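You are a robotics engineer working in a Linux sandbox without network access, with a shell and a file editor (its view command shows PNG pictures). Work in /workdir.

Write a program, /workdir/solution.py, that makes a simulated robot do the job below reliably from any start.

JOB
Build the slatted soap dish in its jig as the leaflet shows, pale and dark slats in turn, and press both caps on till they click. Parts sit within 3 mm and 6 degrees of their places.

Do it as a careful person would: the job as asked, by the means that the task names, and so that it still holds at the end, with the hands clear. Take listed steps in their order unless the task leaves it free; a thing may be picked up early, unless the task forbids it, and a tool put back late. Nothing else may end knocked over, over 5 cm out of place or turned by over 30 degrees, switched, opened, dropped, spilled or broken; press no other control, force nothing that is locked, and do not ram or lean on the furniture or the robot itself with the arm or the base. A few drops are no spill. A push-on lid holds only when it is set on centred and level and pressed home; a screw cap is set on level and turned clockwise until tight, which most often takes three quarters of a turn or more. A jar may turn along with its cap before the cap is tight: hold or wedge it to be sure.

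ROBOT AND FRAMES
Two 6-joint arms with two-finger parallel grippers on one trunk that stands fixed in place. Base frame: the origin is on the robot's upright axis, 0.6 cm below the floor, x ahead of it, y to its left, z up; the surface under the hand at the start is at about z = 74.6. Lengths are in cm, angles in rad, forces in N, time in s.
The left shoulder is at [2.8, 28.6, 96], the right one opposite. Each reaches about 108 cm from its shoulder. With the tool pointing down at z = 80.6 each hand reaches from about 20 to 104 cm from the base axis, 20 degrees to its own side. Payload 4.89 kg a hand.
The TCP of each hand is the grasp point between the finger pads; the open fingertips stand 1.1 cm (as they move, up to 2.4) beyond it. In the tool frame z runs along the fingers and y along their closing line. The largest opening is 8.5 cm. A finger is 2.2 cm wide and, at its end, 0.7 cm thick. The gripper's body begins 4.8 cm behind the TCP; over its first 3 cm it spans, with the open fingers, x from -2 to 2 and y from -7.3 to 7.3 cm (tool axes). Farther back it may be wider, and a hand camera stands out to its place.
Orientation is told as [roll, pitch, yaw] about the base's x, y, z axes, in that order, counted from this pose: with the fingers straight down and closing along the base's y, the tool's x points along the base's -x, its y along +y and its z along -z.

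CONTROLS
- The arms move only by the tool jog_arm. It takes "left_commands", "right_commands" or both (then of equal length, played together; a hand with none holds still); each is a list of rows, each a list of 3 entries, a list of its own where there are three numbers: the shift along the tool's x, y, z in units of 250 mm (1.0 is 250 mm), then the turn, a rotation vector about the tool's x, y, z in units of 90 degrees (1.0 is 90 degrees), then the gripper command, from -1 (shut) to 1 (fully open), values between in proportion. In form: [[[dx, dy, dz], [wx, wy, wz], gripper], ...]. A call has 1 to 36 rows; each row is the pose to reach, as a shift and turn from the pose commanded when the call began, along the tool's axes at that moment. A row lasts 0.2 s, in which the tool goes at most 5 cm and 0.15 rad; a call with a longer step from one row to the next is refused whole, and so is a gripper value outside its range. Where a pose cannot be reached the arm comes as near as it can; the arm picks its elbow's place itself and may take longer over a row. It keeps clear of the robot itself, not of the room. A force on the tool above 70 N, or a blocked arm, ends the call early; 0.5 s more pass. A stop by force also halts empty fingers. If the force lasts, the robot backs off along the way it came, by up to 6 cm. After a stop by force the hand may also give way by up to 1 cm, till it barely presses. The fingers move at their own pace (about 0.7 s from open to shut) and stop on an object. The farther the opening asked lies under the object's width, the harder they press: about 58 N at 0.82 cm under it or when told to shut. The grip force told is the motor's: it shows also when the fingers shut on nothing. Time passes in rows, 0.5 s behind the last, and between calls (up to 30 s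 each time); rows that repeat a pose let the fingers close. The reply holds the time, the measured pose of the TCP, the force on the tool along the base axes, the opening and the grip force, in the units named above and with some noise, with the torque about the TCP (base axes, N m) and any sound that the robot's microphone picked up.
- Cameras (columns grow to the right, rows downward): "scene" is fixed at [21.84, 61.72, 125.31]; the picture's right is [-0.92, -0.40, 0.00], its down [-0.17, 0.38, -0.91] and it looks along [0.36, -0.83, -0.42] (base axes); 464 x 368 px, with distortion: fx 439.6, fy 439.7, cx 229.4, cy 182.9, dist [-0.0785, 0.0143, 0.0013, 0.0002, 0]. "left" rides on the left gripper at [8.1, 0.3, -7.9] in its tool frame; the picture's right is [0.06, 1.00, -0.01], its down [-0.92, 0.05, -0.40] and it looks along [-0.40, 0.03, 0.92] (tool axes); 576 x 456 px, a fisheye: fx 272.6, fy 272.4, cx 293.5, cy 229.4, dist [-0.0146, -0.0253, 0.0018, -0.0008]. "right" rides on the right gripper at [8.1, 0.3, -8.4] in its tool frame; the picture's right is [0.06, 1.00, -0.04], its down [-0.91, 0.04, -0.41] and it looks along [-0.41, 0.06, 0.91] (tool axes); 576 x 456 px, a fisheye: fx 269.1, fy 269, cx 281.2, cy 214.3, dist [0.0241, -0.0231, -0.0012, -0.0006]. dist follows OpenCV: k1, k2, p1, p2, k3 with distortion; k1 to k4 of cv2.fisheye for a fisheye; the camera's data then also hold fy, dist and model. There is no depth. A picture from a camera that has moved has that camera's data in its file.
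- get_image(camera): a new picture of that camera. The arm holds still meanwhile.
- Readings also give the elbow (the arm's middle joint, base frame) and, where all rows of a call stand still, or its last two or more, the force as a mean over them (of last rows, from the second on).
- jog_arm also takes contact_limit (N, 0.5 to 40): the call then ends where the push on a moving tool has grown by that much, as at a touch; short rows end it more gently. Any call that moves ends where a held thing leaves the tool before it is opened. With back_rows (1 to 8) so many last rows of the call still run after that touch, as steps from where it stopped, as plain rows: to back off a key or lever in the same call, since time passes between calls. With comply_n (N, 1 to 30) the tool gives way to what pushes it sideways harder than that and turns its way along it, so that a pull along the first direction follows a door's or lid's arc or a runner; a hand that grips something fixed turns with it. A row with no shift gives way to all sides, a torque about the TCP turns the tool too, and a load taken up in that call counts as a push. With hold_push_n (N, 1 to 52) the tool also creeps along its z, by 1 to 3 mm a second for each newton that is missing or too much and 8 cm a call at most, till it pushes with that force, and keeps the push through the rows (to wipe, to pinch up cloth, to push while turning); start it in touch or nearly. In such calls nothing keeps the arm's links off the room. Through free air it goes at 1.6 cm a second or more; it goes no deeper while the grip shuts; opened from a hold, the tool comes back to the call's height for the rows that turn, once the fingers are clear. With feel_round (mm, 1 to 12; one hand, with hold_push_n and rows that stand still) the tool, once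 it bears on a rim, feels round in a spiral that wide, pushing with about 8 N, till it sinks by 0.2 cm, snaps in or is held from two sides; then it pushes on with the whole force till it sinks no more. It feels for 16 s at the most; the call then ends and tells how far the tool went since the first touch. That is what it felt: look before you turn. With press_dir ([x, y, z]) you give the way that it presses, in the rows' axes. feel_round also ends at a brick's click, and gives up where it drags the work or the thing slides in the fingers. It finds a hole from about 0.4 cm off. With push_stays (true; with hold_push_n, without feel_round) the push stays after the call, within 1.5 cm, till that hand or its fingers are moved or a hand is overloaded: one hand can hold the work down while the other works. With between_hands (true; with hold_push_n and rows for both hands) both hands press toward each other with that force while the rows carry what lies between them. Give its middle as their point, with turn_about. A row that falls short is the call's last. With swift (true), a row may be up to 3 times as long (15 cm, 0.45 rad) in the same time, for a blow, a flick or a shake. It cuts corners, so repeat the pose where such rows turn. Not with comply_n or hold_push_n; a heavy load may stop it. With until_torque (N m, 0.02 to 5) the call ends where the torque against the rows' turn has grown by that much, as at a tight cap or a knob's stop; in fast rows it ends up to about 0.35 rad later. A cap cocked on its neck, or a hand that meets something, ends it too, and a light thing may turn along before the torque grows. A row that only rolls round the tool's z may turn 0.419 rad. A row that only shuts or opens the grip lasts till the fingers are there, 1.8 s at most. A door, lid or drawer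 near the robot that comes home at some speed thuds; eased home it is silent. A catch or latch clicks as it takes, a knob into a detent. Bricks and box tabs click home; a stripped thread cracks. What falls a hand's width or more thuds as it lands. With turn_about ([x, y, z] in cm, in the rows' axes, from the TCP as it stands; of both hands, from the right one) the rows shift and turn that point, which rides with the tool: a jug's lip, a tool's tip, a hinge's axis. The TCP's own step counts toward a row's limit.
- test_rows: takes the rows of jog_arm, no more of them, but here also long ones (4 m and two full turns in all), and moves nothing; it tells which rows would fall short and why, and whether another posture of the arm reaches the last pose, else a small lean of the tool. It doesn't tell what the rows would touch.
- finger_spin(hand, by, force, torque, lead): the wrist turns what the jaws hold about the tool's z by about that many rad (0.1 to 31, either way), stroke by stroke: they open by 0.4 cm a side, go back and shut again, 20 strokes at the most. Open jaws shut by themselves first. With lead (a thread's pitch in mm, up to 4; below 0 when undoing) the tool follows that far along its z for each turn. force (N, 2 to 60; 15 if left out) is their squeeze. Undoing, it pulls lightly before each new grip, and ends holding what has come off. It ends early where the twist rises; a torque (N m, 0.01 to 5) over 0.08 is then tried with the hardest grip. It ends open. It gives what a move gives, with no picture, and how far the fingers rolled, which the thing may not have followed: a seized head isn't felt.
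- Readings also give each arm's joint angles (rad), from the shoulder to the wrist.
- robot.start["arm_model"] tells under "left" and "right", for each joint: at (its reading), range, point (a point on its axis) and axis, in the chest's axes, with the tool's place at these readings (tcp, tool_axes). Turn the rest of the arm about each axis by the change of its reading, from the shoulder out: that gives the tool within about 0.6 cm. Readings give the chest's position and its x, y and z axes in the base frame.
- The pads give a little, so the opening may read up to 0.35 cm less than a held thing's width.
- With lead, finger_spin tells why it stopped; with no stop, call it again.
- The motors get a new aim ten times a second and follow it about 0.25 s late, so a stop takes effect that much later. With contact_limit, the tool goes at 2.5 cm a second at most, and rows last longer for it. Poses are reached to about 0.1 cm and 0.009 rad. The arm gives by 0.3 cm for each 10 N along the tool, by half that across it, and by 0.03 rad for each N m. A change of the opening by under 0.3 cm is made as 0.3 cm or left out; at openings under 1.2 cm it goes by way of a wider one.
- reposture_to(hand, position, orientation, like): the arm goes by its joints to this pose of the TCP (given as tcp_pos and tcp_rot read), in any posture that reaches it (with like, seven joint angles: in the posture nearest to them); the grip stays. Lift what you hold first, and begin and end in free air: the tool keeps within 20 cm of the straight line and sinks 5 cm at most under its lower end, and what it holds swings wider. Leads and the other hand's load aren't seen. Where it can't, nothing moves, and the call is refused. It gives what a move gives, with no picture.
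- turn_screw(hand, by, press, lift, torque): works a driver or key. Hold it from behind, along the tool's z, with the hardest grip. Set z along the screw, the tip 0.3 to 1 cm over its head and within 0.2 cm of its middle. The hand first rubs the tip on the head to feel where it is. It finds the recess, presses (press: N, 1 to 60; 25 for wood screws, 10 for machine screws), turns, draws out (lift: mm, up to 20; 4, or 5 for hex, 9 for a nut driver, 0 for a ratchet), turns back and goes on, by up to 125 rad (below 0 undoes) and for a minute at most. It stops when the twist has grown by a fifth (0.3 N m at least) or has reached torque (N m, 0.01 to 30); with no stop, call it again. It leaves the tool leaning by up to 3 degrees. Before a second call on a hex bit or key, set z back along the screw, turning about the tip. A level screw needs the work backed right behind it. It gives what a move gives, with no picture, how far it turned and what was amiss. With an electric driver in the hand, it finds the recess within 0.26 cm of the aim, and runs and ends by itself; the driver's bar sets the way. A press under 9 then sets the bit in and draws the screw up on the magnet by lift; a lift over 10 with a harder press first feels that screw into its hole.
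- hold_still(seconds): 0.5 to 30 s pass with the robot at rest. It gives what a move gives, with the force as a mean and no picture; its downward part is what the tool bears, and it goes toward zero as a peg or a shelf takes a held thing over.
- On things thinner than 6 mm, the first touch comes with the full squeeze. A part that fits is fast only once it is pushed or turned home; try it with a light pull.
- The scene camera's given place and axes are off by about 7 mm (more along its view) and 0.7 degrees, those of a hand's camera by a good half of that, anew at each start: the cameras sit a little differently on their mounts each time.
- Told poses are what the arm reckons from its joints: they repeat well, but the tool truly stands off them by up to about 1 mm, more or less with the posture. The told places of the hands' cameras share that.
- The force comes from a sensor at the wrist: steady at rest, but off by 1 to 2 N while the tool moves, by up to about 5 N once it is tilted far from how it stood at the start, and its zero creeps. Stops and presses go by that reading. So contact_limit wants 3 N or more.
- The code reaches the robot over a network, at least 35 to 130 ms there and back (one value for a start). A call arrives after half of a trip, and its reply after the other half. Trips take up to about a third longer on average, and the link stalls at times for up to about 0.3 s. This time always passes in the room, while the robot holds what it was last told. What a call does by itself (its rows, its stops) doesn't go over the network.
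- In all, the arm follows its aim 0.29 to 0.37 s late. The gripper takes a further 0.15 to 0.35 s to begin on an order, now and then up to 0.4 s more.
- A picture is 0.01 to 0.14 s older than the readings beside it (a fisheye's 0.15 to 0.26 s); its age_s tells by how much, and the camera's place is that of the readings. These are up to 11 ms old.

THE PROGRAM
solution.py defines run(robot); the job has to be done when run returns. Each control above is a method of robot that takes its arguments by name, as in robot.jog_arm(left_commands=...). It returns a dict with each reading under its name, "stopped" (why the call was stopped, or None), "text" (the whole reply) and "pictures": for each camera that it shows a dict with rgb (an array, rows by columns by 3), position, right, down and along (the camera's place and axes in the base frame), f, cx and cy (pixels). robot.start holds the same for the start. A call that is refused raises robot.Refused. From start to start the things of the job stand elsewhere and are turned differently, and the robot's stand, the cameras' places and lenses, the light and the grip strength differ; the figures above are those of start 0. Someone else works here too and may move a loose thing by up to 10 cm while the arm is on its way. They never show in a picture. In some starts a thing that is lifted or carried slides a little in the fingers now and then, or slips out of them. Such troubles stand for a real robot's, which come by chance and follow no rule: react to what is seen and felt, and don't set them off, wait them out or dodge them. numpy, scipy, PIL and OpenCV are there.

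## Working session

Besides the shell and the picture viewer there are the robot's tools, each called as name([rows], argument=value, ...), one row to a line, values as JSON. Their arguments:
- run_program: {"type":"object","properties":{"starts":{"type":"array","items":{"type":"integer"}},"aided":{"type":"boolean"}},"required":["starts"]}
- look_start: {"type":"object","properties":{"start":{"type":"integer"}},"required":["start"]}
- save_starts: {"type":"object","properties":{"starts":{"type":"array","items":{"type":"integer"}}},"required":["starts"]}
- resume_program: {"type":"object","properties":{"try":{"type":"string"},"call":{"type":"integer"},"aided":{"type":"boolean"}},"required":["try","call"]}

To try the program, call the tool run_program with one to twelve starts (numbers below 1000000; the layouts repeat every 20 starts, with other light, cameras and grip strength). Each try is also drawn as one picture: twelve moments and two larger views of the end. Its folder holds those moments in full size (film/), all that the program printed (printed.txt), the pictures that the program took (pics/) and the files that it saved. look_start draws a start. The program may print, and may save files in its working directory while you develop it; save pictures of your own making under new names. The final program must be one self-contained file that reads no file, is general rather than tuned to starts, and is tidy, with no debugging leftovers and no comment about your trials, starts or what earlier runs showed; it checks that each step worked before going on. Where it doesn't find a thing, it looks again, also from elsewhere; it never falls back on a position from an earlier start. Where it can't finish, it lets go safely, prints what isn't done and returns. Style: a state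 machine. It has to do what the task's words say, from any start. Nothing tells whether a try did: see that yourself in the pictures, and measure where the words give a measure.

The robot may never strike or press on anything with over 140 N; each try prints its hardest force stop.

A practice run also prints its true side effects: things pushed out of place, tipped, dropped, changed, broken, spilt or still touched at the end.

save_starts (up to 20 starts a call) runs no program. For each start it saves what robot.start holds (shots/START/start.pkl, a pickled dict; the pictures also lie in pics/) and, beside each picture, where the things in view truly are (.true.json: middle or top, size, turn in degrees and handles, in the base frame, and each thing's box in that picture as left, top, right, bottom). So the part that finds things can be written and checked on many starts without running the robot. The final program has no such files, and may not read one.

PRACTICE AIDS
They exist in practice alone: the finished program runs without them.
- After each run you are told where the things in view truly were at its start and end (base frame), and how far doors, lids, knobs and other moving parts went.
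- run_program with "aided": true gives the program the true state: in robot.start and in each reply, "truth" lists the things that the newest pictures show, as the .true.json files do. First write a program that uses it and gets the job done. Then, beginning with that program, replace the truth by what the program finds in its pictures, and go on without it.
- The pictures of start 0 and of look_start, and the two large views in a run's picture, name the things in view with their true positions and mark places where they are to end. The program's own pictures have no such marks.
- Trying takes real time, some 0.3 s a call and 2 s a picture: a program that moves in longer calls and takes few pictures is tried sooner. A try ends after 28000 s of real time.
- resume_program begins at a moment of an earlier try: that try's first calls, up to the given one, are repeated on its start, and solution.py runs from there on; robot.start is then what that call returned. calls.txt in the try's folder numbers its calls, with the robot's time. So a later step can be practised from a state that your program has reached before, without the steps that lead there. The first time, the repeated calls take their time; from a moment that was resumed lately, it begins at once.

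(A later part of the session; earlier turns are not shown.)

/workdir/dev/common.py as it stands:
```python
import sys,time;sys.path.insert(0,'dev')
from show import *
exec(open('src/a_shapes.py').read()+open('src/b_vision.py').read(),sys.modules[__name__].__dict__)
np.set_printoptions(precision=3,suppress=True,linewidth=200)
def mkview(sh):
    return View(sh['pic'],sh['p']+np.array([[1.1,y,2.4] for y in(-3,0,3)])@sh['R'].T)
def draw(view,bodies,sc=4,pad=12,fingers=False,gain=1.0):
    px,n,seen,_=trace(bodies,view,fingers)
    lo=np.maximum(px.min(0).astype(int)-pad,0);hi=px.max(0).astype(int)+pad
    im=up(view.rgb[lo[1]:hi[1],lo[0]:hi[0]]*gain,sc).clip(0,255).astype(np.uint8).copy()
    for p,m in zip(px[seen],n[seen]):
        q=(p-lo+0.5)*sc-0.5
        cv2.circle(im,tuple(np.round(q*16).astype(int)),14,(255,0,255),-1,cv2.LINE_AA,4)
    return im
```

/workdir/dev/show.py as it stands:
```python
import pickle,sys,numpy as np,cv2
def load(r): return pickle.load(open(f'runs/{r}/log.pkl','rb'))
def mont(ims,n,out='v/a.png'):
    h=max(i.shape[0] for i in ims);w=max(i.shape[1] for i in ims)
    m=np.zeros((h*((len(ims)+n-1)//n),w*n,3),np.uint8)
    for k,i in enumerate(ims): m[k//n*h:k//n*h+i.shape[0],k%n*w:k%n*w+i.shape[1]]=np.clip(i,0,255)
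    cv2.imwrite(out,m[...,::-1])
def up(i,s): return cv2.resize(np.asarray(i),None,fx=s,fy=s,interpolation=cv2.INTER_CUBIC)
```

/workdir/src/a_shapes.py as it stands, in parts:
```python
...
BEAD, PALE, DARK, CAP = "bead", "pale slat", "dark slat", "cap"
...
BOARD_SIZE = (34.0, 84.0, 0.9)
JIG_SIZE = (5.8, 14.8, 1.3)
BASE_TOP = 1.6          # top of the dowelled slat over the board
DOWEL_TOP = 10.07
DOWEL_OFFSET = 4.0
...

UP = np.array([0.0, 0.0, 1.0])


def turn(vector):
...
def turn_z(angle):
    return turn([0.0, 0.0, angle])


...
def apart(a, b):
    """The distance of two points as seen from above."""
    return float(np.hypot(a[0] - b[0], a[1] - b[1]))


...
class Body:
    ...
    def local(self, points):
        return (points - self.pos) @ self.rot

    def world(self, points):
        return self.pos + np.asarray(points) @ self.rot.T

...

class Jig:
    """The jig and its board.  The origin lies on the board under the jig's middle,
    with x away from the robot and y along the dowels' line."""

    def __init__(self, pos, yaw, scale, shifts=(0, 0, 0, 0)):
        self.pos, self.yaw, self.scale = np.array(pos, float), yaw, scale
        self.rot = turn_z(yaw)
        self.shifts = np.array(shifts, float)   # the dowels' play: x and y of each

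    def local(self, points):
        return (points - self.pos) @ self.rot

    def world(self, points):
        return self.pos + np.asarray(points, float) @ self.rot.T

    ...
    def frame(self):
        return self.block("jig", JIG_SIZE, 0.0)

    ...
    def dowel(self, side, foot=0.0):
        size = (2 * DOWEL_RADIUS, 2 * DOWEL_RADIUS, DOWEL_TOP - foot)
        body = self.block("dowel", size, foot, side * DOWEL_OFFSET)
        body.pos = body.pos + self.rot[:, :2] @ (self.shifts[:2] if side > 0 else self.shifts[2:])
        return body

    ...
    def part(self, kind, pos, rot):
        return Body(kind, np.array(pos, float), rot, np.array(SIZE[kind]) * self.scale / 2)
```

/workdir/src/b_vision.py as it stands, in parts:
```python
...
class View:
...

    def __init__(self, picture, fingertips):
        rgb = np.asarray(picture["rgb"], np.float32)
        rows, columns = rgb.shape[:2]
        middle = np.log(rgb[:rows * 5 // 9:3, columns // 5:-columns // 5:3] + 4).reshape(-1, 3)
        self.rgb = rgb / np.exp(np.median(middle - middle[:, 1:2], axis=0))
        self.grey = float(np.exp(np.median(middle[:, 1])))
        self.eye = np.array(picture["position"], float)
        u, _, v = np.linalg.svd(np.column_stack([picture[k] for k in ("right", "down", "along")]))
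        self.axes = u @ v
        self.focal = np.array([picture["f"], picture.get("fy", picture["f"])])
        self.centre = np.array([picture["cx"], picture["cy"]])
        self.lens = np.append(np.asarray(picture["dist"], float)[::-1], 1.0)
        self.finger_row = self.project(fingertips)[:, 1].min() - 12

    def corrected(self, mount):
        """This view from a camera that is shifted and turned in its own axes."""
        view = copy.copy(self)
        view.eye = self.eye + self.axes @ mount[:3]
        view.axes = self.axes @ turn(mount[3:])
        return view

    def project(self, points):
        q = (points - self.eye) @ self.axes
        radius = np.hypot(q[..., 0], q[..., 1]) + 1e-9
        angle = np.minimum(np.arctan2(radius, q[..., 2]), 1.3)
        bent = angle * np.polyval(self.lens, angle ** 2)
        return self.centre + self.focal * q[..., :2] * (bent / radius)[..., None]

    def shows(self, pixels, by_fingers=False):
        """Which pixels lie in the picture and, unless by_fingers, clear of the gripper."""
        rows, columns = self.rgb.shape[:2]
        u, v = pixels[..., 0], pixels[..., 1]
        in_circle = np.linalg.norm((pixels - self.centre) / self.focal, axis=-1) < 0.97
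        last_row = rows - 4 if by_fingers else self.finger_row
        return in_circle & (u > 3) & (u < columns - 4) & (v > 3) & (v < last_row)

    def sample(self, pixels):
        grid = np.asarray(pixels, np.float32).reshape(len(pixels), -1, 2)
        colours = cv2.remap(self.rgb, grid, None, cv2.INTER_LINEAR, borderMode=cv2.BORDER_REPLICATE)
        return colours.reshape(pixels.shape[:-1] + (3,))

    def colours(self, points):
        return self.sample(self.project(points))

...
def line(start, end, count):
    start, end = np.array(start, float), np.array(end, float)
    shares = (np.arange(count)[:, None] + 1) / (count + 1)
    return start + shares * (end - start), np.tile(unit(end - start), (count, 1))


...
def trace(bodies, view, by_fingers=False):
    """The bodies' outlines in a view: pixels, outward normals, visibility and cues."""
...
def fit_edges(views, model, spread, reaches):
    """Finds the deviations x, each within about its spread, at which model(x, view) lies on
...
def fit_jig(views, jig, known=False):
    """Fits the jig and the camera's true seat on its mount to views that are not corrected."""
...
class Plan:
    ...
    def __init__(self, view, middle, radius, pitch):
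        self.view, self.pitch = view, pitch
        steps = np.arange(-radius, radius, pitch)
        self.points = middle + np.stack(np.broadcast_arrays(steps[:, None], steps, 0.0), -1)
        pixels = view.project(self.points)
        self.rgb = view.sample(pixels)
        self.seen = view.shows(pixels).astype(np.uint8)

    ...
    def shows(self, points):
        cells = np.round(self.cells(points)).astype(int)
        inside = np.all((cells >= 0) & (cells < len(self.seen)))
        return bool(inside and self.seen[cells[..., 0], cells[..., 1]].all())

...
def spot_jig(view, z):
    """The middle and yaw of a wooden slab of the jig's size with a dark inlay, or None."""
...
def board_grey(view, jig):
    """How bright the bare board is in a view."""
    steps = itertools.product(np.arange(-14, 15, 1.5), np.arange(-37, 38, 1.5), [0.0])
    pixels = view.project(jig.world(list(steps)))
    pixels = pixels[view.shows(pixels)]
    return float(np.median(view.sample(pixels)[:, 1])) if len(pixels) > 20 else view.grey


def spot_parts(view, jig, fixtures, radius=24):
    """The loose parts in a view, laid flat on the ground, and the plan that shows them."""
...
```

```bash
cd /workdir; cat > dev/t3.py <<'E'
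from common import *
CAL={};ims=[]
for s in range(10):
    L=load(f'006_start{s}');S=L['shots'];J=[t for t in L['things'] if 'board' in t['name']][0]
    D=[t for t in L['things'] if 'dowelled' in t['name']][0]
    sc=J['size'][0]/84;true=np.array(J['centre'][:2]+[J['foot_top_z'][0]+0.9*sc])
    t=time.time();r=spot_jig(mkview(S[0]),76.3)
    V=[mkview(x) for x in S if x['tag']=='jig']
    r2=spot_jig(V[0],76.3);t1=time.time()
    print(s,r and (r[0]-true)[:2].round(1),r2 and (r2[0]-true)[:2].round(1),end=' ')
    ims.append(mkview(S[0]).rgb)
    if r2 is None: print();continue
    jig,m,sup=fit_jig(V,Jig(r2[0]-[0,0,1.3],r2[1],0.97))
    _,ml,supl=fit_jig([mkview(x) for x in S if x['tag']=='jigleft'],jig,True)
    print(jig.pos-true,f"yaw {np.degrees(jig.yaw)-J['yaw']-90:.2f} sc {jig.scale/sc:.4f}",jig.shifts,m,f'{sup:.2f} {supl:.2f} {t1-t:.1f}s {time.time()-t1:.1f}s')
    CAL[s]=(jig,m,ml)
    if s==0: print(J,D)
pickle.dump(CAL,open('dev/cal.pkl','wb'))
mont([draw(v.corrected(m),[jig.frame(),jig.dowel(1,6),jig.dowel(-1,6)],3) for v in V[:6]],3)
mont([up(i,0.6) for i in ims],4,'v/b.png')
E
time python dev/t3.py
```

```text
0 [-0.6  0.2] [-0.4  0.2] [-0.045  0.061 -0.16 ] yaw 0.39 sc 1.0317 [-0.    -0.079  0.001  0.074] [-0.194  0.084 -0.396 -0.009  0.002 -0.005] 0.84 0.72 1.1s 0.6s
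{'name': 'soap dish work board', 'centre': [65.2, -20.9, 75.7], 'size': [82.2, 33.3, 2.2], 'yaw': -94.0, 'tilt': 0, 'foot_top_z': [74.6, 76.8]} {'name': 'dowelled slat', 'centre': [65.2, -20.9, 80.7], 'size': [10.8, 2.0, 9.3], 'yaw': -94.0, 'tilt': 0, 'foot_top_z': [76.1, 85.4]}
1 None [-0.6 -0. ] [-0.     0.05  -0.154] yaw 0.28 sc 1.0280 [ 0.008 -0.093  0.007  0.078] [-0.25  -0.142  0.13  -0.005  0.007  0.003] 0.84 0.97 1.1s 0.6s
2 None [-0.6 -0. ] [-0.04   0.039 -0.113] yaw -0.72 sc 1.0130 [ 0.002 -0.084  0.     0.073] [-0.07   0.375 -0.759  0.003  0.005  0.001] 0.80 0.00 1.0s 0.4s
3 [-1.3 -0.1] [-0.7  0.2] [ 0.003 -0.039 -0.117] yaw 0.36 sc 1.0193 [-0.031 -0.089 -0.009  0.104] [-0.225  0.098  0.594 -0.001  0.001 -0.003] 0.73 0.83 1.0s 0.6s
4 [-0.9  0.6] [-0.3  0.4] [ 0.021  0.014 -0.133] yaw -0.42 sc 1.0193 [ 0.002 -0.08  -0.012  0.088] [-0.534 -0.27   0.289 -0.001  0.006  0.003] 0.88 1.00 1.0s 0.6s
5 None [-0.3  0.5] [-0.04   0.088 -0.1  ] yaw -0.46 sc 1.0142 [-0.008 -0.095 -0.015  0.079] [-0.313  0.143 -0.422  0.001  0.001 -0.001] 0.83 0.00 1.0s 0.5s
6 None [-0.8  0.1] [-0.016  0.04  -0.189] yaw -0.42 sc 1.0314 [-0.014 -0.101 -0.02   0.083] [ 0.104  0.354  0.064 -0.005 -0.005  0.003] 0.79 1.00 1.1s 0.6s
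7 [-0.4  0.1] [-0.2 -0.2] [ 0.    -0.057  0.007] yaw -0.11 sc 1.0094 [ 0.007 -0.069 -0.024  0.092] [ 0.343  0.301 -0.448  0.007 -0.009 -0.005] 0.80 0.87 1.0s 0.6s
8 [-0.2 -0.2] [-0.1 -0.2] [-0.048  0.084 -0.323] yaw -0.15 sc 1.0392 [ 0.004 -0.101  0.021  0.087] [ 0.285  0.209 -0.301  0.    -0.    -0.004] 0.80 0.95 1.0s 0.6s
9 [-1.7 -0.2] [-1.1 -0. ] [ 0.047  0.017 -0.202] yaw 0.33 sc 1.0339 [-0.    -0.097 -0.002  0.095] [-0.23   0.7    0.021  0.003  0.007 -0.004] 0.78 0.79 1.1s 0.6s
real	0m16.675s
user	0m16.611s
sys	0m0.192s
```

View /workdir/v/a.png

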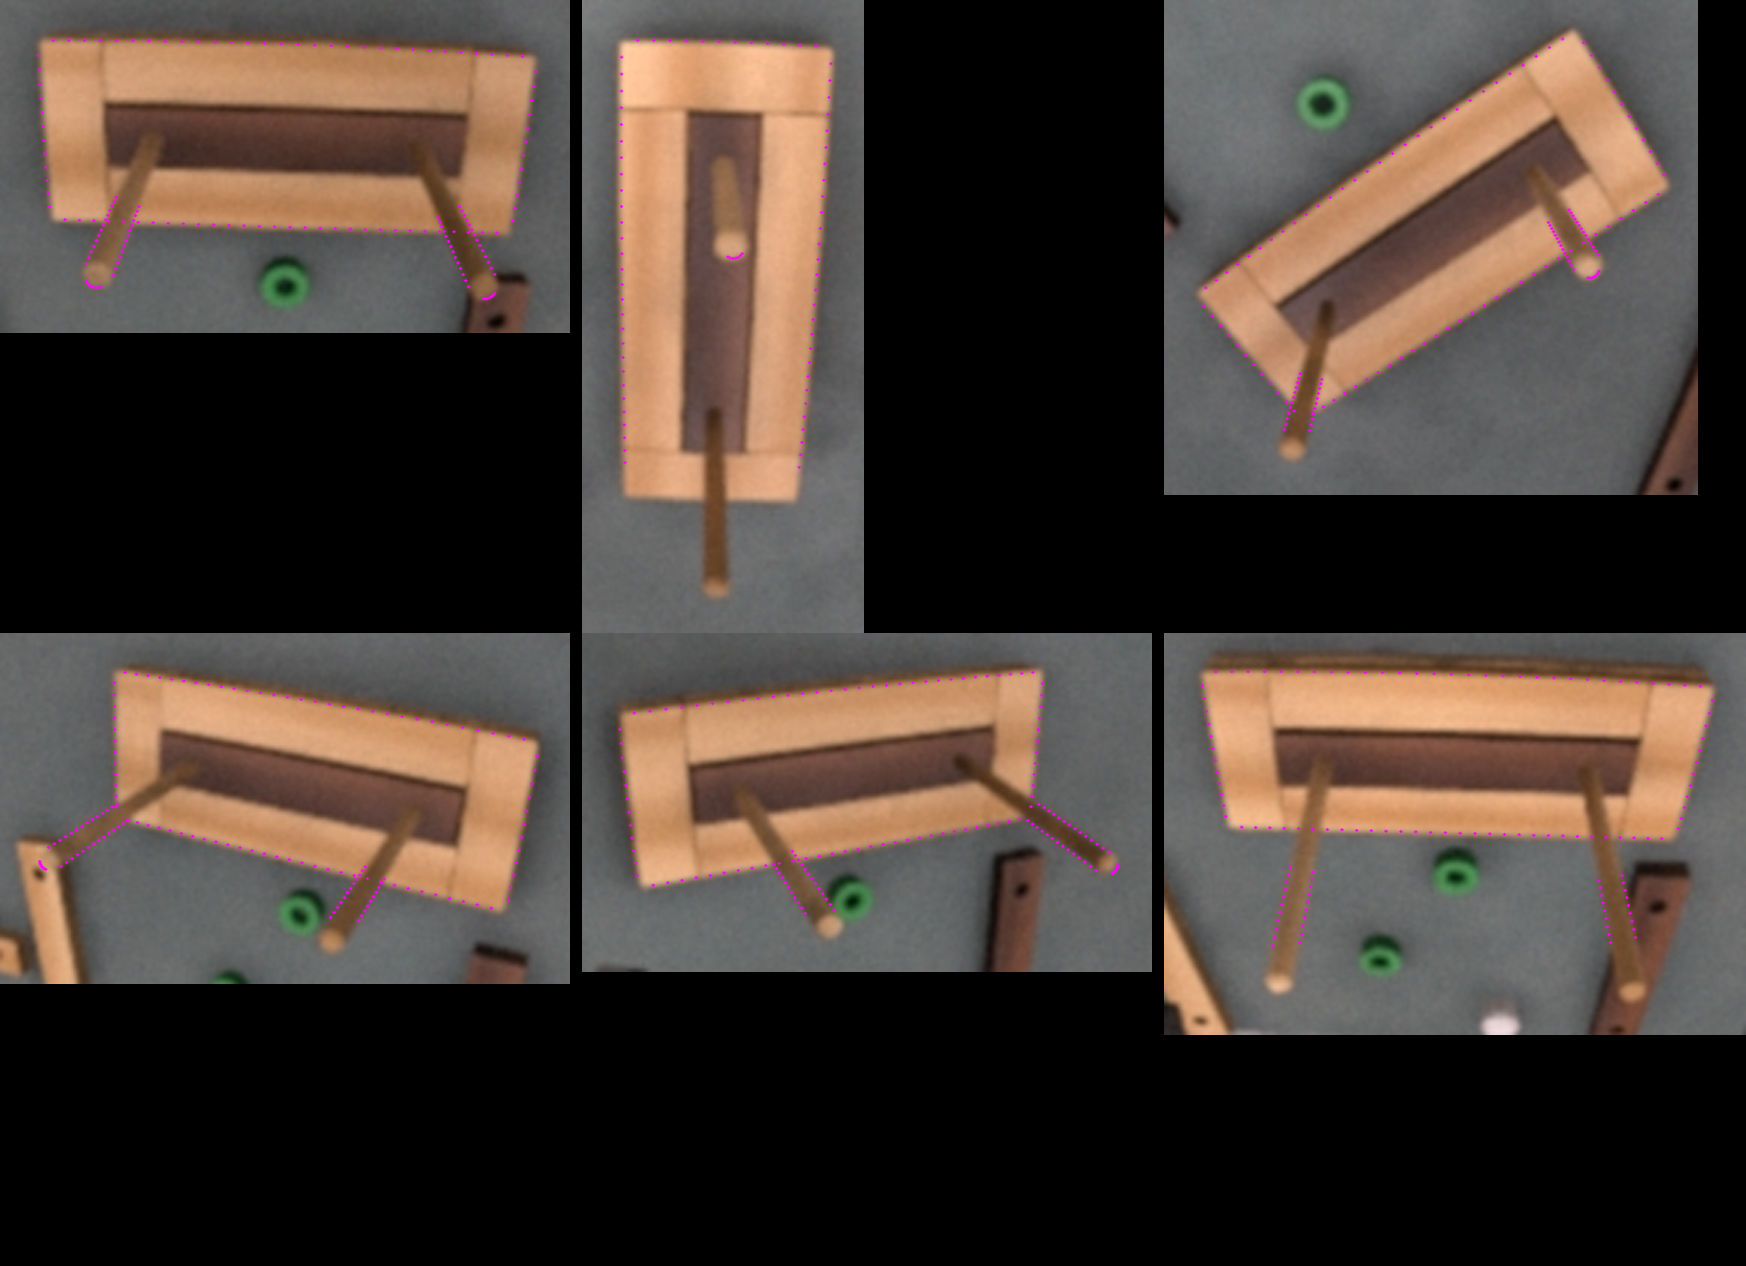

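View /workdir/v/b.png

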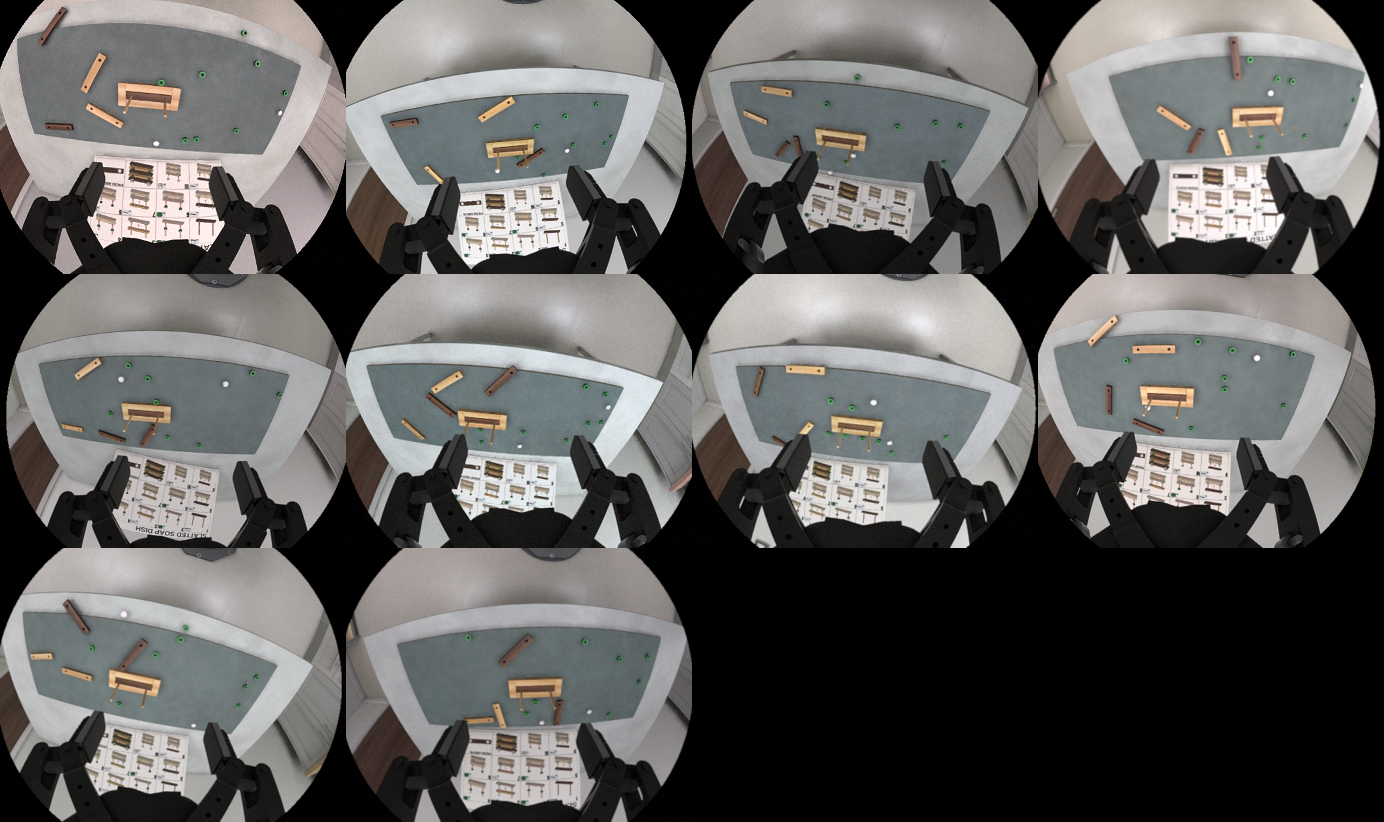

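```bash
cd /workdir; cat > dev/t4.py <<'E'
from common import *
import common as C
for s in range(10):
    L=load(f'006_start{s}');S=L['shots'];J=[t for t in L['things'] if 'board' in t['name']][0]
    sc=J['size'][0]/84;true=np.array(J['centre'][:2]+[J['foot_top_z'][0]+0.9*sc])
    V=[mkview(x) for x in S if x['tag']=='jig']
    for v in V: v.finger_row+=45
    jig,m,_=pickle.load(open('dev/cal.pkl','rb'))[s]
    def model(x,view):
        t=Jig(jig.pos+x[6:9],jig.yaw+x[9],sc,[x[10],x[11],x[12],x[13]])
        f=t.frame();f.half=f.half+[x[14],x[15],0]
        d=[t.dowel(1,6.),t.dowel(-1,6.)]
        for b in d: b.pos=b.pos+[0,0,x[16]]; b.half=b.half+[x[18],x[18],0]
        p,n,se,cu=trace([f]+d,view.corrected(m+x[:6]))
        return p+n*x[17],n,se,cu
    x,sup=fit_edges(V,model,[.4]*3+[.007]*3+[1,1,1,.1]+[.1]*4+[.5,.5,.3,1,.1],(6,3,2,1.5,1.5))
    print(s,round(sc,3),jig.pos+x[6:9]-true,'sh',x[10:14],'size',(np.array(JIG_SIZE[:2])*sc+2*x[14:16])/sc,'tip',(DOWEL_TOP+x[16]/sc).round(2),'bias',x[17].round(2),'r',x[18].round(3),round(sup,2))
E
python dev/t4.py
```

```text
0 0.979 [-0.038  0.055 -0.098] sh [ 0.003  0.052 -0.006 -0.045] size [ 6.057 15.187] tip 10.25 bias -0.02 r 0.001 0.9
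1 0.931 [ 0.003  0.058 -0.041] sh [ 0.01  -0.015  0.004 -0.001] size [ 5.924 14.938] tip 10.14 bias 0.26 r -0.023 0.9
2 0.996 [-0.032  0.03  -0.069] sh [ 0.007 -0.002 -0.006  0.015] size [ 5.969 14.958] tip 10.1 bias 0.02 r -0.01 0.9
3 0.973 [ 0.021 -0.043 -0.053] sh [-0.003  0.01  -0.02   0.035] size [ 5.949 14.936] tip 10.11 bias 0.32 r -0.031 0.87
4 0.952 [ 0.029  0.011 -0.095] sh [-0.006 -0.006 -0.014  0.026] size [ 5.929 14.932] tip 10.15 bias 0.19 r -0.019 0.92
5 0.992 [-0.031  0.083 -0.076] sh [-0.01  -0.02  -0.02   0.015] size [ 5.923 14.902] tip 10.12 bias 0.25 r -0.026 0.9
6 0.994 [-0.008  0.034 -0.06 ] sh [-0.001  0.01  -0.014 -0.027] size [ 5.997 15.045] tip 10.18 bias 0.16 r -0.011 0.89
7 0.975 [ 0.011 -0.06   0.028] sh [-0.012 -0.026 -0.017  0.036] size [ 5.879 14.823] tip 10.06 bias 0.32 r -0.031 0.87
8 0.981 [-0.043  0.079 -0.216] sh [ 0.012  0.052  0.012 -0.035] size [ 6.108 15.238] tip 10.29 bias -0.12 r 0.003 0.9
9 0.988 [ 0.054  0.013 -0.102] sh [-0.008  0.034 -0.017  0.005] size [ 6.029 15.084] tip 10.18 bias 0.09 r -0.011 0.87
```

```bash
cd /workdir; cat > dev/t4.py <<'E'
from common import *
import common as C
for s in range(10):
    L=load(f'006_start{s}');S=L['shots'];J=[t for t in L['things'] if 'board' in t['name']][0]
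    sc=J['size'][0]/84;true=np.array(J['centre'][:2]+[J['foot_top_z'][0]+0.9*sc])
    V=[mkview(x) for x in S if x['tag']=='jig']
    for v in V: v.finger_row+=45
    jig,m,_=pickle.load(open('dev/cal.pkl','rb'))[s]
    def model(x,view):
        t=Jig(jig.pos+x[6:9],jig.yaw+x[9],sc,[x[10],x[11],x[12],x[13]])
        f=t.frame();f.half=f.half+[x[14],x[15],0]
        d=[t.dowel(1,6.),t.dowel(-1,6.)]
        for b in d: b.pos=b.pos+[0,0,x[16]]; b.half=b.half+[x[18],x[18],0]
        v=view.corrected(m+x[:6]);v.focal=v.focal*(1+x[19]);v.centre=v.centre+x[20:22]
        v.lens=v.lens+[0,0,0,x[22],0]
        p,n,se,cu=trace([f]+d,v)
        return p+n*x[17],n,se,cu
    x,sup=fit_edges(V,model,[.4]*3+[.007]*3+[1,1,1,.1]+[.1]*4+[.5,.5,.3,1,.1,.02,4,4,.02],(6,3,2,1.5,1.5))
    print(s,round(sc,3),jig.pos+x[6:9]-true,'sh',x[10:14],'size',(np.array(JIG_SIZE[:2])*sc+2*x[14:16])/sc,'tip',(DOWEL_TOP+x[16]/sc).round(2),'bias',x[17].round(2),'r',x[18].round(3),x[19:],round(sup,2))
E
python dev/t4.py
```

```text
0 0.979 [-0.038  0.056 -0.098] sh [ 0.002  0.053 -0.005 -0.048] size [ 6.058 15.198] tip 10.24 bias 0.03 r -0.002 [-0.005 -0.258 -1.649  0.007] 0.9
1 0.931 [ 0.003  0.058 -0.049] sh [ 0.01  -0.007  0.004 -0.01 ] size [ 5.923 14.96 ] tip 10.14 bias 0.36 r -0.029 [-0.007 -0.047 -1.287  0.011] 0.9
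2 0.996 [-0.033  0.031 -0.063] sh [ 0.007 -0.002 -0.006  0.013] size [ 5.97  14.948] tip 10.1 bias -0.01 r -0.007 [ 0.003  0.272 -1.367  0.003] 0.9
3 0.973 [ 0.02  -0.043 -0.025] sh [-0.002 -0.005 -0.022  0.051] size [ 5.962 14.9  ] tip 10.09 bias 0.06 r -0.014 [ 0.015 -0.096 -1.643 -0.012] 0.87
4 0.952 [ 0.028  0.011 -0.093] sh [-0.005 -0.006 -0.013  0.025] size [ 5.926 14.924] tip 10.15 bias 0.21 r -0.02 [ 0.     0.043 -0.605  0.005] 0.92
5 0.992 [-0.032  0.084 -0.072] sh [-0.011 -0.02  -0.019  0.012] size [ 5.926 14.898] tip 10.12 bias 0.23 r -0.025 [ 0.002 -0.572 -1.325  0.005] 0.91
6 0.994 [-0.009  0.034 -0.05 ] sh [-0.001  0.009 -0.014 -0.027] size [ 5.994 15.021] tip 10.17 bias 0.13 r -0.008 [ 0.005 -0.115 -1.868  0.004] 0.89
7 0.975 [ 0.01  -0.059  0.044] sh [-0.01  -0.032 -0.015  0.042] size [ 5.869 14.769] tip 10.04 bias 0.26 r -0.027 [ 0.01   0.455 -0.826  0.005] 0.88
8 0.981 [-0.043  0.075 -0.216] sh [ 0.01   0.048  0.013 -0.027] size [ 6.127 15.27 ] tip 10.29 bias -0.22 r 0.011 [ 0.    -1.202 -0.8   -0.02 ] 0.9
9 0.988 [ 0.052  0.012 -0.089] sh [-0.007  0.031 -0.014  0.003] size [ 6.02  15.046] tip 10.17 bias 0.09 r -0.011 [ 0.005 -1.175 -1.831  0.013] 0.88
```

```bash
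cd /workdir; sed -i "s/x\['tag'\]=='jig'\]/x['tag'] in('jig','survey','first')]/; s/,.02,4,4,.02\]/,.0001,.01,.01,.0001]/" dev/t4.py; python dev/t4.py
```

```text
0 0.979 [-0.043  0.052 -0.034] sh [ 0.002  0.004 -0.004  0.012] size [ 5.976 14.979] tip 10.13 bias -0.0 r -0.004 [ 0. -0. -0.  0.] 0.89
1 0.931 [ 0.003  0.053 -0.036] sh [ 0.01  -0.006  0.005  0.009] size [ 5.951 14.958] tip 10.14 bias 0.13 r -0.012 [-0. -0.  0. -0.] 0.9
2 0.996 [-0.032  0.031 -0.086] sh [ 0.005  0.003 -0.005  0.015] size [ 5.964 14.964] tip 10.13 bias 0.1 r -0.016 [ 0.  0. -0.  0.] 0.9
3 0.973 [ 0.025 -0.05  -0.086] sh [-0.007  0.022 -0.012  0.025] size [ 5.968 14.984] tip 10.17 bias 0.32 r -0.031 [-0.     0.     0.001 -0.   ] 0.87
4 0.952 [ 0.027  0.01  -0.086] sh [-0.004  0.003 -0.011  0.015] size [ 5.955 14.967] tip 10.13 bias 0.13 r -0.014 [-0.  0. -0. -0.] 0.93
5 0.992 [-0.031  0.08  -0.096] sh [-0.006  0.004 -0.018  0.012] size [ 5.973 14.982] tip 10.16 bias 0.12 r -0.016 [-0. -0.  0. -0.] 0.9
6 0.994 [-0.009  0.032 -0.045] sh [-0.004  0.003 -0.002  0.002] size [ 5.981 14.992] tip 10.17 bias 0.13 r -0.012 [ 0.     0.    -0.001  0.   ] 0.88
7 0.975 [ 0.014 -0.062 -0.016] sh [-0.011  0.009 -0.016  0.017] size [ 5.98  14.991] tip 10.17 bias 0.06 r -0.01 [-0. -0.  0. -0.] 0.88
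8 0.981 [-0.044  0.075 -0.145] sh [0.008 0.008 0.01  0.014] size [ 5.968 14.972] tip 10.13 bias 0.18 r -0.024 [ 0. -0.  0.  0.] 0.9
9 0.988 [ 0.051  0.01  -0.093] sh [-0.005  0.001 -0.016  0.02 ] size [ 5.991 14.999] tip 10.18 bias 0.15 r -0.017 [ 0. -0. -0.  0.] 0.88
```

```bash
cd /workdir; python - <<'E'
s=open('src/a_shapes.py').read()
s=s.replace("JIG_SIZE = (5.8, 14.8, 1.3)","JIG_SIZE = (6.0, 15.0, 1.25)").replace("DOWEL_TOP = 10.07","DOWEL_TOP = 10.1")
s=s.replace('''class Jig:
''','''def fingertip(opening):
    """How far the fingertips stand beyond the TCP."""
    return 2.4 - 1.3 * (opening / WIDE_OPEN) ** 3


def gripper_boxes(opening):
    """Boxes about the hand, each as its least and greatest corner in the tool frame."""
    gap, tip = opening / 2, fingertip(opening)
    finger = [((-1.1, gap, tip - 0.65), (1.1, gap + 0.72, tip)),
              ((-1.1, gap, tip - 3.6), (1.1, gap + 1.3, tip - 0.65)),
              ((-1.4, gap, tip - 5.2), (1.4, gap + 3.4, tip - 3.6)),
              ((-1.7, 0.0, -4.3), (1.7, min(gap + 4.3, 7.3), -2.8)),
              ((-2.0, 0.0, -5.6), (2.0, 5.8 + 0.3 * gap, -4.3)),
              ((-2.0, 0.0, -10.2), (2.0, 6.9, -5.6))]
    mirrored = [((low[0], -high[1], low[2]), (high[0], -low[1], high[2])) for low, high in finger]
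    wrist, camera = ((-3.8, -3.8, -24), (3.8, 3.8, -10.2)), ((3.8, -2, -13), (10.3, 2, -7.5))
    return np.array([*itertools.chain(*zip(finger, mirrored)), wrist, camera])


class Jig:
''')
s=s.replace("UP = np.array([0.0, 0.0, 1.0])\n","UP = np.array([0.0, 0.0, 1.0])\nWIDE_OPEN = 8.5\n")
open('src/a_shapes.py','w').write(s)
s=open('src/b_vision.py').read()
s=s.replace("def __init__(self, picture, fingertips):","def __init__(self, picture, tcp, tool, opening):")
s=s.replace('''        self.finger_row = self.project(fingertips)[:, 1].min() - 12
''','''        self.tcp, self.tool = tcp, tool
        self.hidden = np.zeros((rows, columns), np.uint8)
        for box in gripper_boxes(opening)[:4]:
            corners = np.array(list(itertools.product(*(box + [[-0.7], [0.7]]).T)))
            pixels = self.project(tcp + corners @ tool.T).astype(np.int32)
            cv2.fillConvexPoly(self.hidden, cv2.convexHull(pixels), 1)
        self.hidden[int(self.project(tcp + tool @ [2.0, 0.0, fingertip(opening) - 3.6])[1]):] = 1
''')
old=s[s.index("        rows, columns = self.rgb.shape[:2]\n        u, v"):s.index("    def sample(")]
s=s.replace(old,'''        inner = np.clip(pixels, 3, np.array(self.hidden.shape[::-1]) - 4)
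        in_circle = np.linalg.norm((pixels - self.centre) / self.focal, axis=-1) < 0.97
        hidden = self.hidden[inner[..., 1].astype(int), inner[..., 0].astype(int)] > by_fingers
        return in_circle & np.all(inner == pixels, axis=-1) & ~hidden

''')
open('src/b_vision.py','w').write(s)
s=open('dev/common.py').read()
s=s.replace("sh['p']+np.array([[1.1,y,2.4] for y in(-3,0,3)])@sh['R'].T)","sh['p'],sh['R'],sh['open'])")
open('dev/common.py','w').write(s)
s=open('dev/t3.py').read()
s=s.replace("fit_jig(V,Jig(","fit_jig(V+[mkview(x) for x in S if x['tag'] in('survey','first')],Jig(").replace("ims.append(mkview(S[0]).rgb)","v0=mkview(S[0]);ims.append(v0.rgb+v0.hidden[...,None]*np.array([60,0,0]))")
open('dev/t3.py','w').write(s)
E
python dev/t3.py
cat > dev/t5.py <<'E'
from common import *
CAL=pickle.load(open('dev/cal.pkl','rb'))
K={'spacer bead':BEAD,'dowel cap':CAP,'pale slat':PALE,'dark slat':DARK}
for s in range(10):
    L=load(f'006_start{s}');S=L['shots'];jig,m,ml=CAL[s]
    T=[t for t in L['things'] if t['name'] in K];seen=[[] for t in T];t0=time.time();n=0
    for k,sh in enumerate(S):
        if sh['tag'] not in sys.argv[1:]: continue
        v=mkview(sh).corrected(m);n+=1
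        parts,plan=spot_parts(v,jig,[jig.frame(),jig.dowel(1),jig.dowel(-1)])
        hit=set()
        for p in parts:
            d=[apart(p.pos,t['centre'])+(K[t['name']]!=p.kind)*5 for t in T];j=int(np.argmin(d))
            if d[j]<1.2: seen[j].append(round(d[j],1));hit.add(j)
            else: print('  FALSE',s,k,p.kind,p.pos.round(1),round(d[j],1),'dist',round(apart(p.pos,v.eye),1))
        for j,t in enumerate(T):
            b=jig.part(K[t['name']],t['centre'],turn_z(np.radians(t['yaw'])))
            if j not in hit and plan.shows(b.corners()): print('  MISS',s,k,t['name'],t['centre'],'dist',round(apart(b.pos,v.eye),1))
    print(s,'never',[(t['name'],jig.local(np.array(t['centre'])).round(0)) for t,e in zip(T,seen) if not e],'err90',np.percentile(sum(seen,[]),[50,90,100]),round((time.time()-t0)/n,2),'s')
E
python dev/t5.py survey
```

```text
0 [-0.6  0.2] [-0.3  0.3] [-0.042  0.05   0.016] yaw 0.40 sc 0.9978 [ 0.     0.013 -0.005  0.005] [-0.165  0.004 -0.115 -0.013  0.    -0.005] 0.89 0.86 1.1s 0.9s
{'name': 'soap dish work board', 'centre': [65.2, -20.9, 75.7], 'size': [82.2, 33.3, 2.2], 'yaw': -94.0, 'tilt': 0, 'foot_top_z': [74.6, 76.8]} {'name': 'dowelled slat', 'centre': [65.2, -20.9, 80.7], 'size': [10.8, 2.0, 9.3], 'yaw': -94.0, 'tilt': 0, 'foot_top_z': [76.1, 85.4]}
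1 [-1.6 -0.2] [-0.5 -0.1] [0.003 0.052 0.018] yaw 0.31 sc 0.9986 [0.009 0.    0.007 0.003] [-0.222 -0.237  0.28  -0.01   0.006  0.002] 0.89 0.95 1.1s 0.9s
2 [-1.7  0.4] [-0.6  0. ] [-0.031  0.029 -0.038] yaw -0.41 sc 0.9985 [ 0.002  0.008 -0.008  0.01 ] [-0.082  0.333 -0.866  0.001  0.006 -0.005] 0.89 1.00 1.1s 0.9s
3 [-1.2 -0.1] [-0.7  0.2] [ 0.023 -0.048 -0.037] yaw 0.24 sc 1.0048 [-0.006  0.002 -0.01   0.038] [-0.191  0.076  0.513 -0.003 -0.001 -0.002] 0.87 0.87 1.1s 0.9s
4 [-0.9  0.6] [-0.3  0.4] [ 0.027  0.009 -0.036] yaw -0.22 sc 0.9992 [-0.006  0.006 -0.011  0.011] [-0.572 -0.385  0.289 -0.006  0.007 -0.001] 0.93 0.91 1.1s 0.9s
5 [-1.3  0.8] [-0.3  0.5] [-0.032  0.08  -0.041] yaw -0.05 sc 1.0004 [-0.005  0.001 -0.017  0.011] [-0.338  0.1   -0.548 -0.001  0.003 -0.008] 0.90 1.00 1.1s 0.9s
6 [-1.7  0.2] [-0.8  0.1] [-0.01   0.032  0.008] yaw -0.25 sc 1.0015 [-0.002 -0.002  0.001  0.008] [ 0.12   0.331  0.217 -0.007 -0.005 -0.   ] 0.88 0.99 1.1s 0.9s
7 [-0.3  0.1] [-0.2 -0.2] [ 0.014 -0.061  0.042] yaw 0.31 sc 0.9999 [-0.01   0.008 -0.014  0.015] [ 0.273  0.278 -0.67   0.006 -0.005 -0.011] 0.88 0.94 1.1s 0.9s
8 [-0.3 -0.2] [-0.1 -0.2] [-0.044  0.075 -0.106] yaw -0.04 sc 1.0013 [0.005 0.    0.008 0.016] [ 0.326  0.085  0.052 -0.005 -0.003 -0.006] 0.89 0.98 1.1s 0.9s
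9 [-1.6 -0.2] [-1.1 -0. ] [ 0.05   0.011 -0.041] yaw 0.12 sc 1.0026 [-0.004 -0.008 -0.016  0.03 ] [-0.137  0.64   0.259  0.     0.003 -0.001] 0.87 0.87 1.1s 0.9s
0 never [('spacer bead', array([12., 14.,  0.])), ('spacer bead', array([12., 11.,  0.])), ('dowel cap', array([14.,  3.,  1.]))] err90 [0.1 0.3 0.6] 0.4 s
  FALSE 1 1 pale slat [ 68.  -47.4  74.4] 5.0 dist 4.4
  FALSE 1 1 pale slat [ 89.  -44.8  74.4] 1.3 dist 19.8
  MISS 1 1 dark slat [68.0, -47.4, 74.4] dist 4.4
1 never [('spacer bead', array([14., 12.,  0.])), ('dark slat', array([-12., -31.,   0.])), ('pale slat', array([ 10., -28.,   0.]))] err90 [0.1 0.2 0.9] 0.39 s
2 never [('dowel cap', array([16., -4.,  1.]))] err90 [0.1  0.51 0.9 ] 0.39 s
  FALSE 3 2 pale slat [ 75.8 -25.4  74.4] 4.7 dist 24.0
3 never [] err90 [0.1  0.31 0.7 ] 0.39 s
4 never [('dark slat', array([ 12., -13.,   0.])), ('spacer bead', array([12., 17.,  0.]))] err90 [0.1  0.12 0.4 ] 0.39 s
5 never [] err90 [0.1  0.22 0.4 ] 0.4 s
  FALSE 6 1 dark slat [ 92.8 -52.2  75.1] 2.6 dist 23.2
6 never [('dark slat', array([ 14., -28.,   0.]))] err90 [0.1 0.4 0.5] 0.4 s
  FALSE 7 1 pale slat [ 59.8 -31.5  75.5] 3.4 dist 19.0
  FALSE 7 2 dark slat [ 84.2 -33.5  75.5] 1.3 dist 24.3
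7 never [('dark slat', array([12., -7.,  0.]))] err90 [0.1 0.2 0.4] 0.4 s
  FALSE 8 3 dark slat [ 64.6 -23.9  76.3] 3.2 dist 22.2
8 never [('dowel cap', array([13., 23.,  1.]))] err90 [0.1 0.4 0.8] 0.4 s
9 never [('spacer bead', array([13., 27.,  0.])), ('pale slat', array([ 11., -11.,   1.])), ('dowel cap', array([14.,  2.,  1.]))] err90 [0.1  0.45 0.6 ] 0.39 s
```

```bash
cd /workdir; cat > dev/t6.py <<'E'
from common import *
CAL=pickle.load(open('dev/cal.pkl','rb'))
K={'pale slat':PALE,'dark slat':DARK}
im=np.full((600,800,3),255,np.uint8);F=[]
for s in range(10):
    L=load(f'006_start{s}');S=L['shots'];jig,m,ml=CAL[s]
    T=[t for t in L['things'] if t['name'] in K]
    for k,sh in enumerate(S):
        if sh['tag']=='jigleft' or sh.get('hand')=='left': continue
        v=mkview(sh).corrected(m);g=board_grey(v,jig)
        for t in T:
            b=jig.part(K[t['name']],t['centre'],turn_z(np.radians(t['yaw'])))
            if apart(b.pos,v.eye)>22 or not v.shows(v.project(b.corners())).all(): continue
            P=b.world([[x,y,b.half[2]] for x in np.linspace(-3,3,13) for y in(-.4,0,.4)])
            c=np.log(np.median(v.colours(P),0)+6)
            f=(c[1]-np.log(g+6),(c[1]-c[2])/(c[0]-c[2]),c[0]-c[2],c[0]-c[1]);F.append((*f,b.kind==PALE))
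            cv2.circle(im,(int(400+f[0]*500),int(500-f[1]*700)),2,(255,150,0) if b.kind==PALE else (0,0,0),-1)
cv2.line(im,(400,0),(400,600),(0,0,255));cv2.line(im,(0,500-280),(800,500-280),(0,0,255))
mont([im],1);F=np.array(F)
for k in(0,1): print(np.percentile(F[F[:,-1]==k][:,:4],[0,1,50,99,100],axis=0).T)
print([(k,v) for k,v in S[15].items() if k not in('pic','truth')])
E
python dev/t6.py; cat dev/collect.py | tail -30
```

```text
[[-0.459 -0.45  -0.283 -0.001  0.061]
 [ 0.066  0.111  0.257  0.409  0.418]
 [ 0.207  0.251  0.413  0.61   0.669]
 [ 0.185  0.206  0.304  0.4    0.417]]
[[0.205 0.206 0.393 0.589 0.602]
 [0.46  0.461 0.523 0.641 0.65 ]
 [0.364 0.369 0.547 0.752 0.76 ]
 [0.163 0.168 0.26  0.336 0.338]]
[('tag', 'part'), ('hand', 'right'), ('p', array([ 90.71, -24.12,  89.5 ])), ('R', array([[-1.   ,  0.003, -0.003],
       [ 0.003,  1.   ,  0.   ],
       [ 0.003,  0.   , -1.   ]])), ('cp', array([ 90.7 , -24.1 ,  89.52])), ('open', 8.53), ('stopped', None), ('q', [0.052, 1.038, 0.0, 0.632, 1.665, 1.571, 0.056]), ('part', {'name': 'pale slat', 'centre': [86.7, -24.1, 74.5], 'size': [10.9, 2.0, 1.0], 'yaw': -169.0, 'tilt': 0, 'foot_top_z': [74.0, 75.0]})]
    a=Arm(robot,'right');l=Arm(robot,'left')
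    l.go([45,48,105],Rrpy([0,0,0]))
    a.go([60,-18,105],Rrpy([0,-0.15,0]),hold=2);shot(a,'first')
    J=[t for t in TH.values() if t['name'] in('dowelled slat','soap dish work board')]
    if not J:
        a.go([72,-22,100],Rrpy([0,0,0]),hold=2);shot(a,'second')
        J=[t for t in TH.values() if t['name'] in('dowelled slat','soap dish work board')]
    J=J[0];zb=J['foot_top_z'][0]+(-0.58 if J['name'][0]=='d' else 0.88)
    c=np.array(J['centre'][:2]+[zb]);y=np.radians(J['yaw']+90);M=Rz(y)
    for dy in (-26,0,22):
        a.go(c+M@[-3 if dy<10 else -6,dy,22],M@Rrpy([0,0,0]),hold=2);shot(a,'survey')
    for off,r in [((0,0,15.5),(0,0,0)),((0,0,15.5),(0,0,1.57)),((0,0,17),(0,0,2.5)),((-2,5,17),(-0.45,0,0)),((-2,-5,17),(0.45,0,0)),((-4,0,15),(0,-0.3,0)),((0,0,15.5),(0,0,-1.57))]:
        a.go(c+M@off,M@Rrpy(r),hold=2);shot(a,'jig')
    def reach(t): return np.hypot(t['centre'][0]-6,t['centre'][1]+42)<88
    def dj(t): return np.hypot(*(np.array(t['centre'][:2])-c[:2]))
    sel=[]
    for n in ('spacer bead','dowel cap','pale slat','dark slat'):
        ts=sorted([t for t in TH.values() if t['name']==n and reach(t)],key=lambda t:(-(t['foot_top_z'][0]<zb-0.4),dj(t)))
        sel+=ts[:1]
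    for t in sel:
        h=15.5 if dj(t)<16 else 9
        P=np.array(t['centre'][:2]+[zb])
        a.go([a.cp[0],a.cp[1],zb+15.5]);a.go(P+[0,0,15.5],Rrpy([0,0,-1.0]))
        for yw,dx in ((-1.0,0),(0,4),(1.0,0)):
            a.go(P+[dx,0,h],Rrpy([0,0,yw]),hold=2);shot(a,'part');OUT[-1]['part']=t
    a.go([a.cp[0],a.cp[1],zb+25]);a.go([45,-50,105],Rrpy([0,0,0]))
    v=c[:2]-[6,42];n=np.linalg.norm(v);P=np.array([6,42])+v/n*min(n-6,84);yw=np.arctan2(v[1],v[0])
    for dy in(-0.7,0,0.7):
        l.go([P[0],P[1],zb+18],Rrpy([0,0,yw+dy]),hold=2);shot(l,'jigleft')
    pickle.dump(dict(start=robot.start,shots=OUT,things=list(TH.values())),open('log.pkl','wb'))
```

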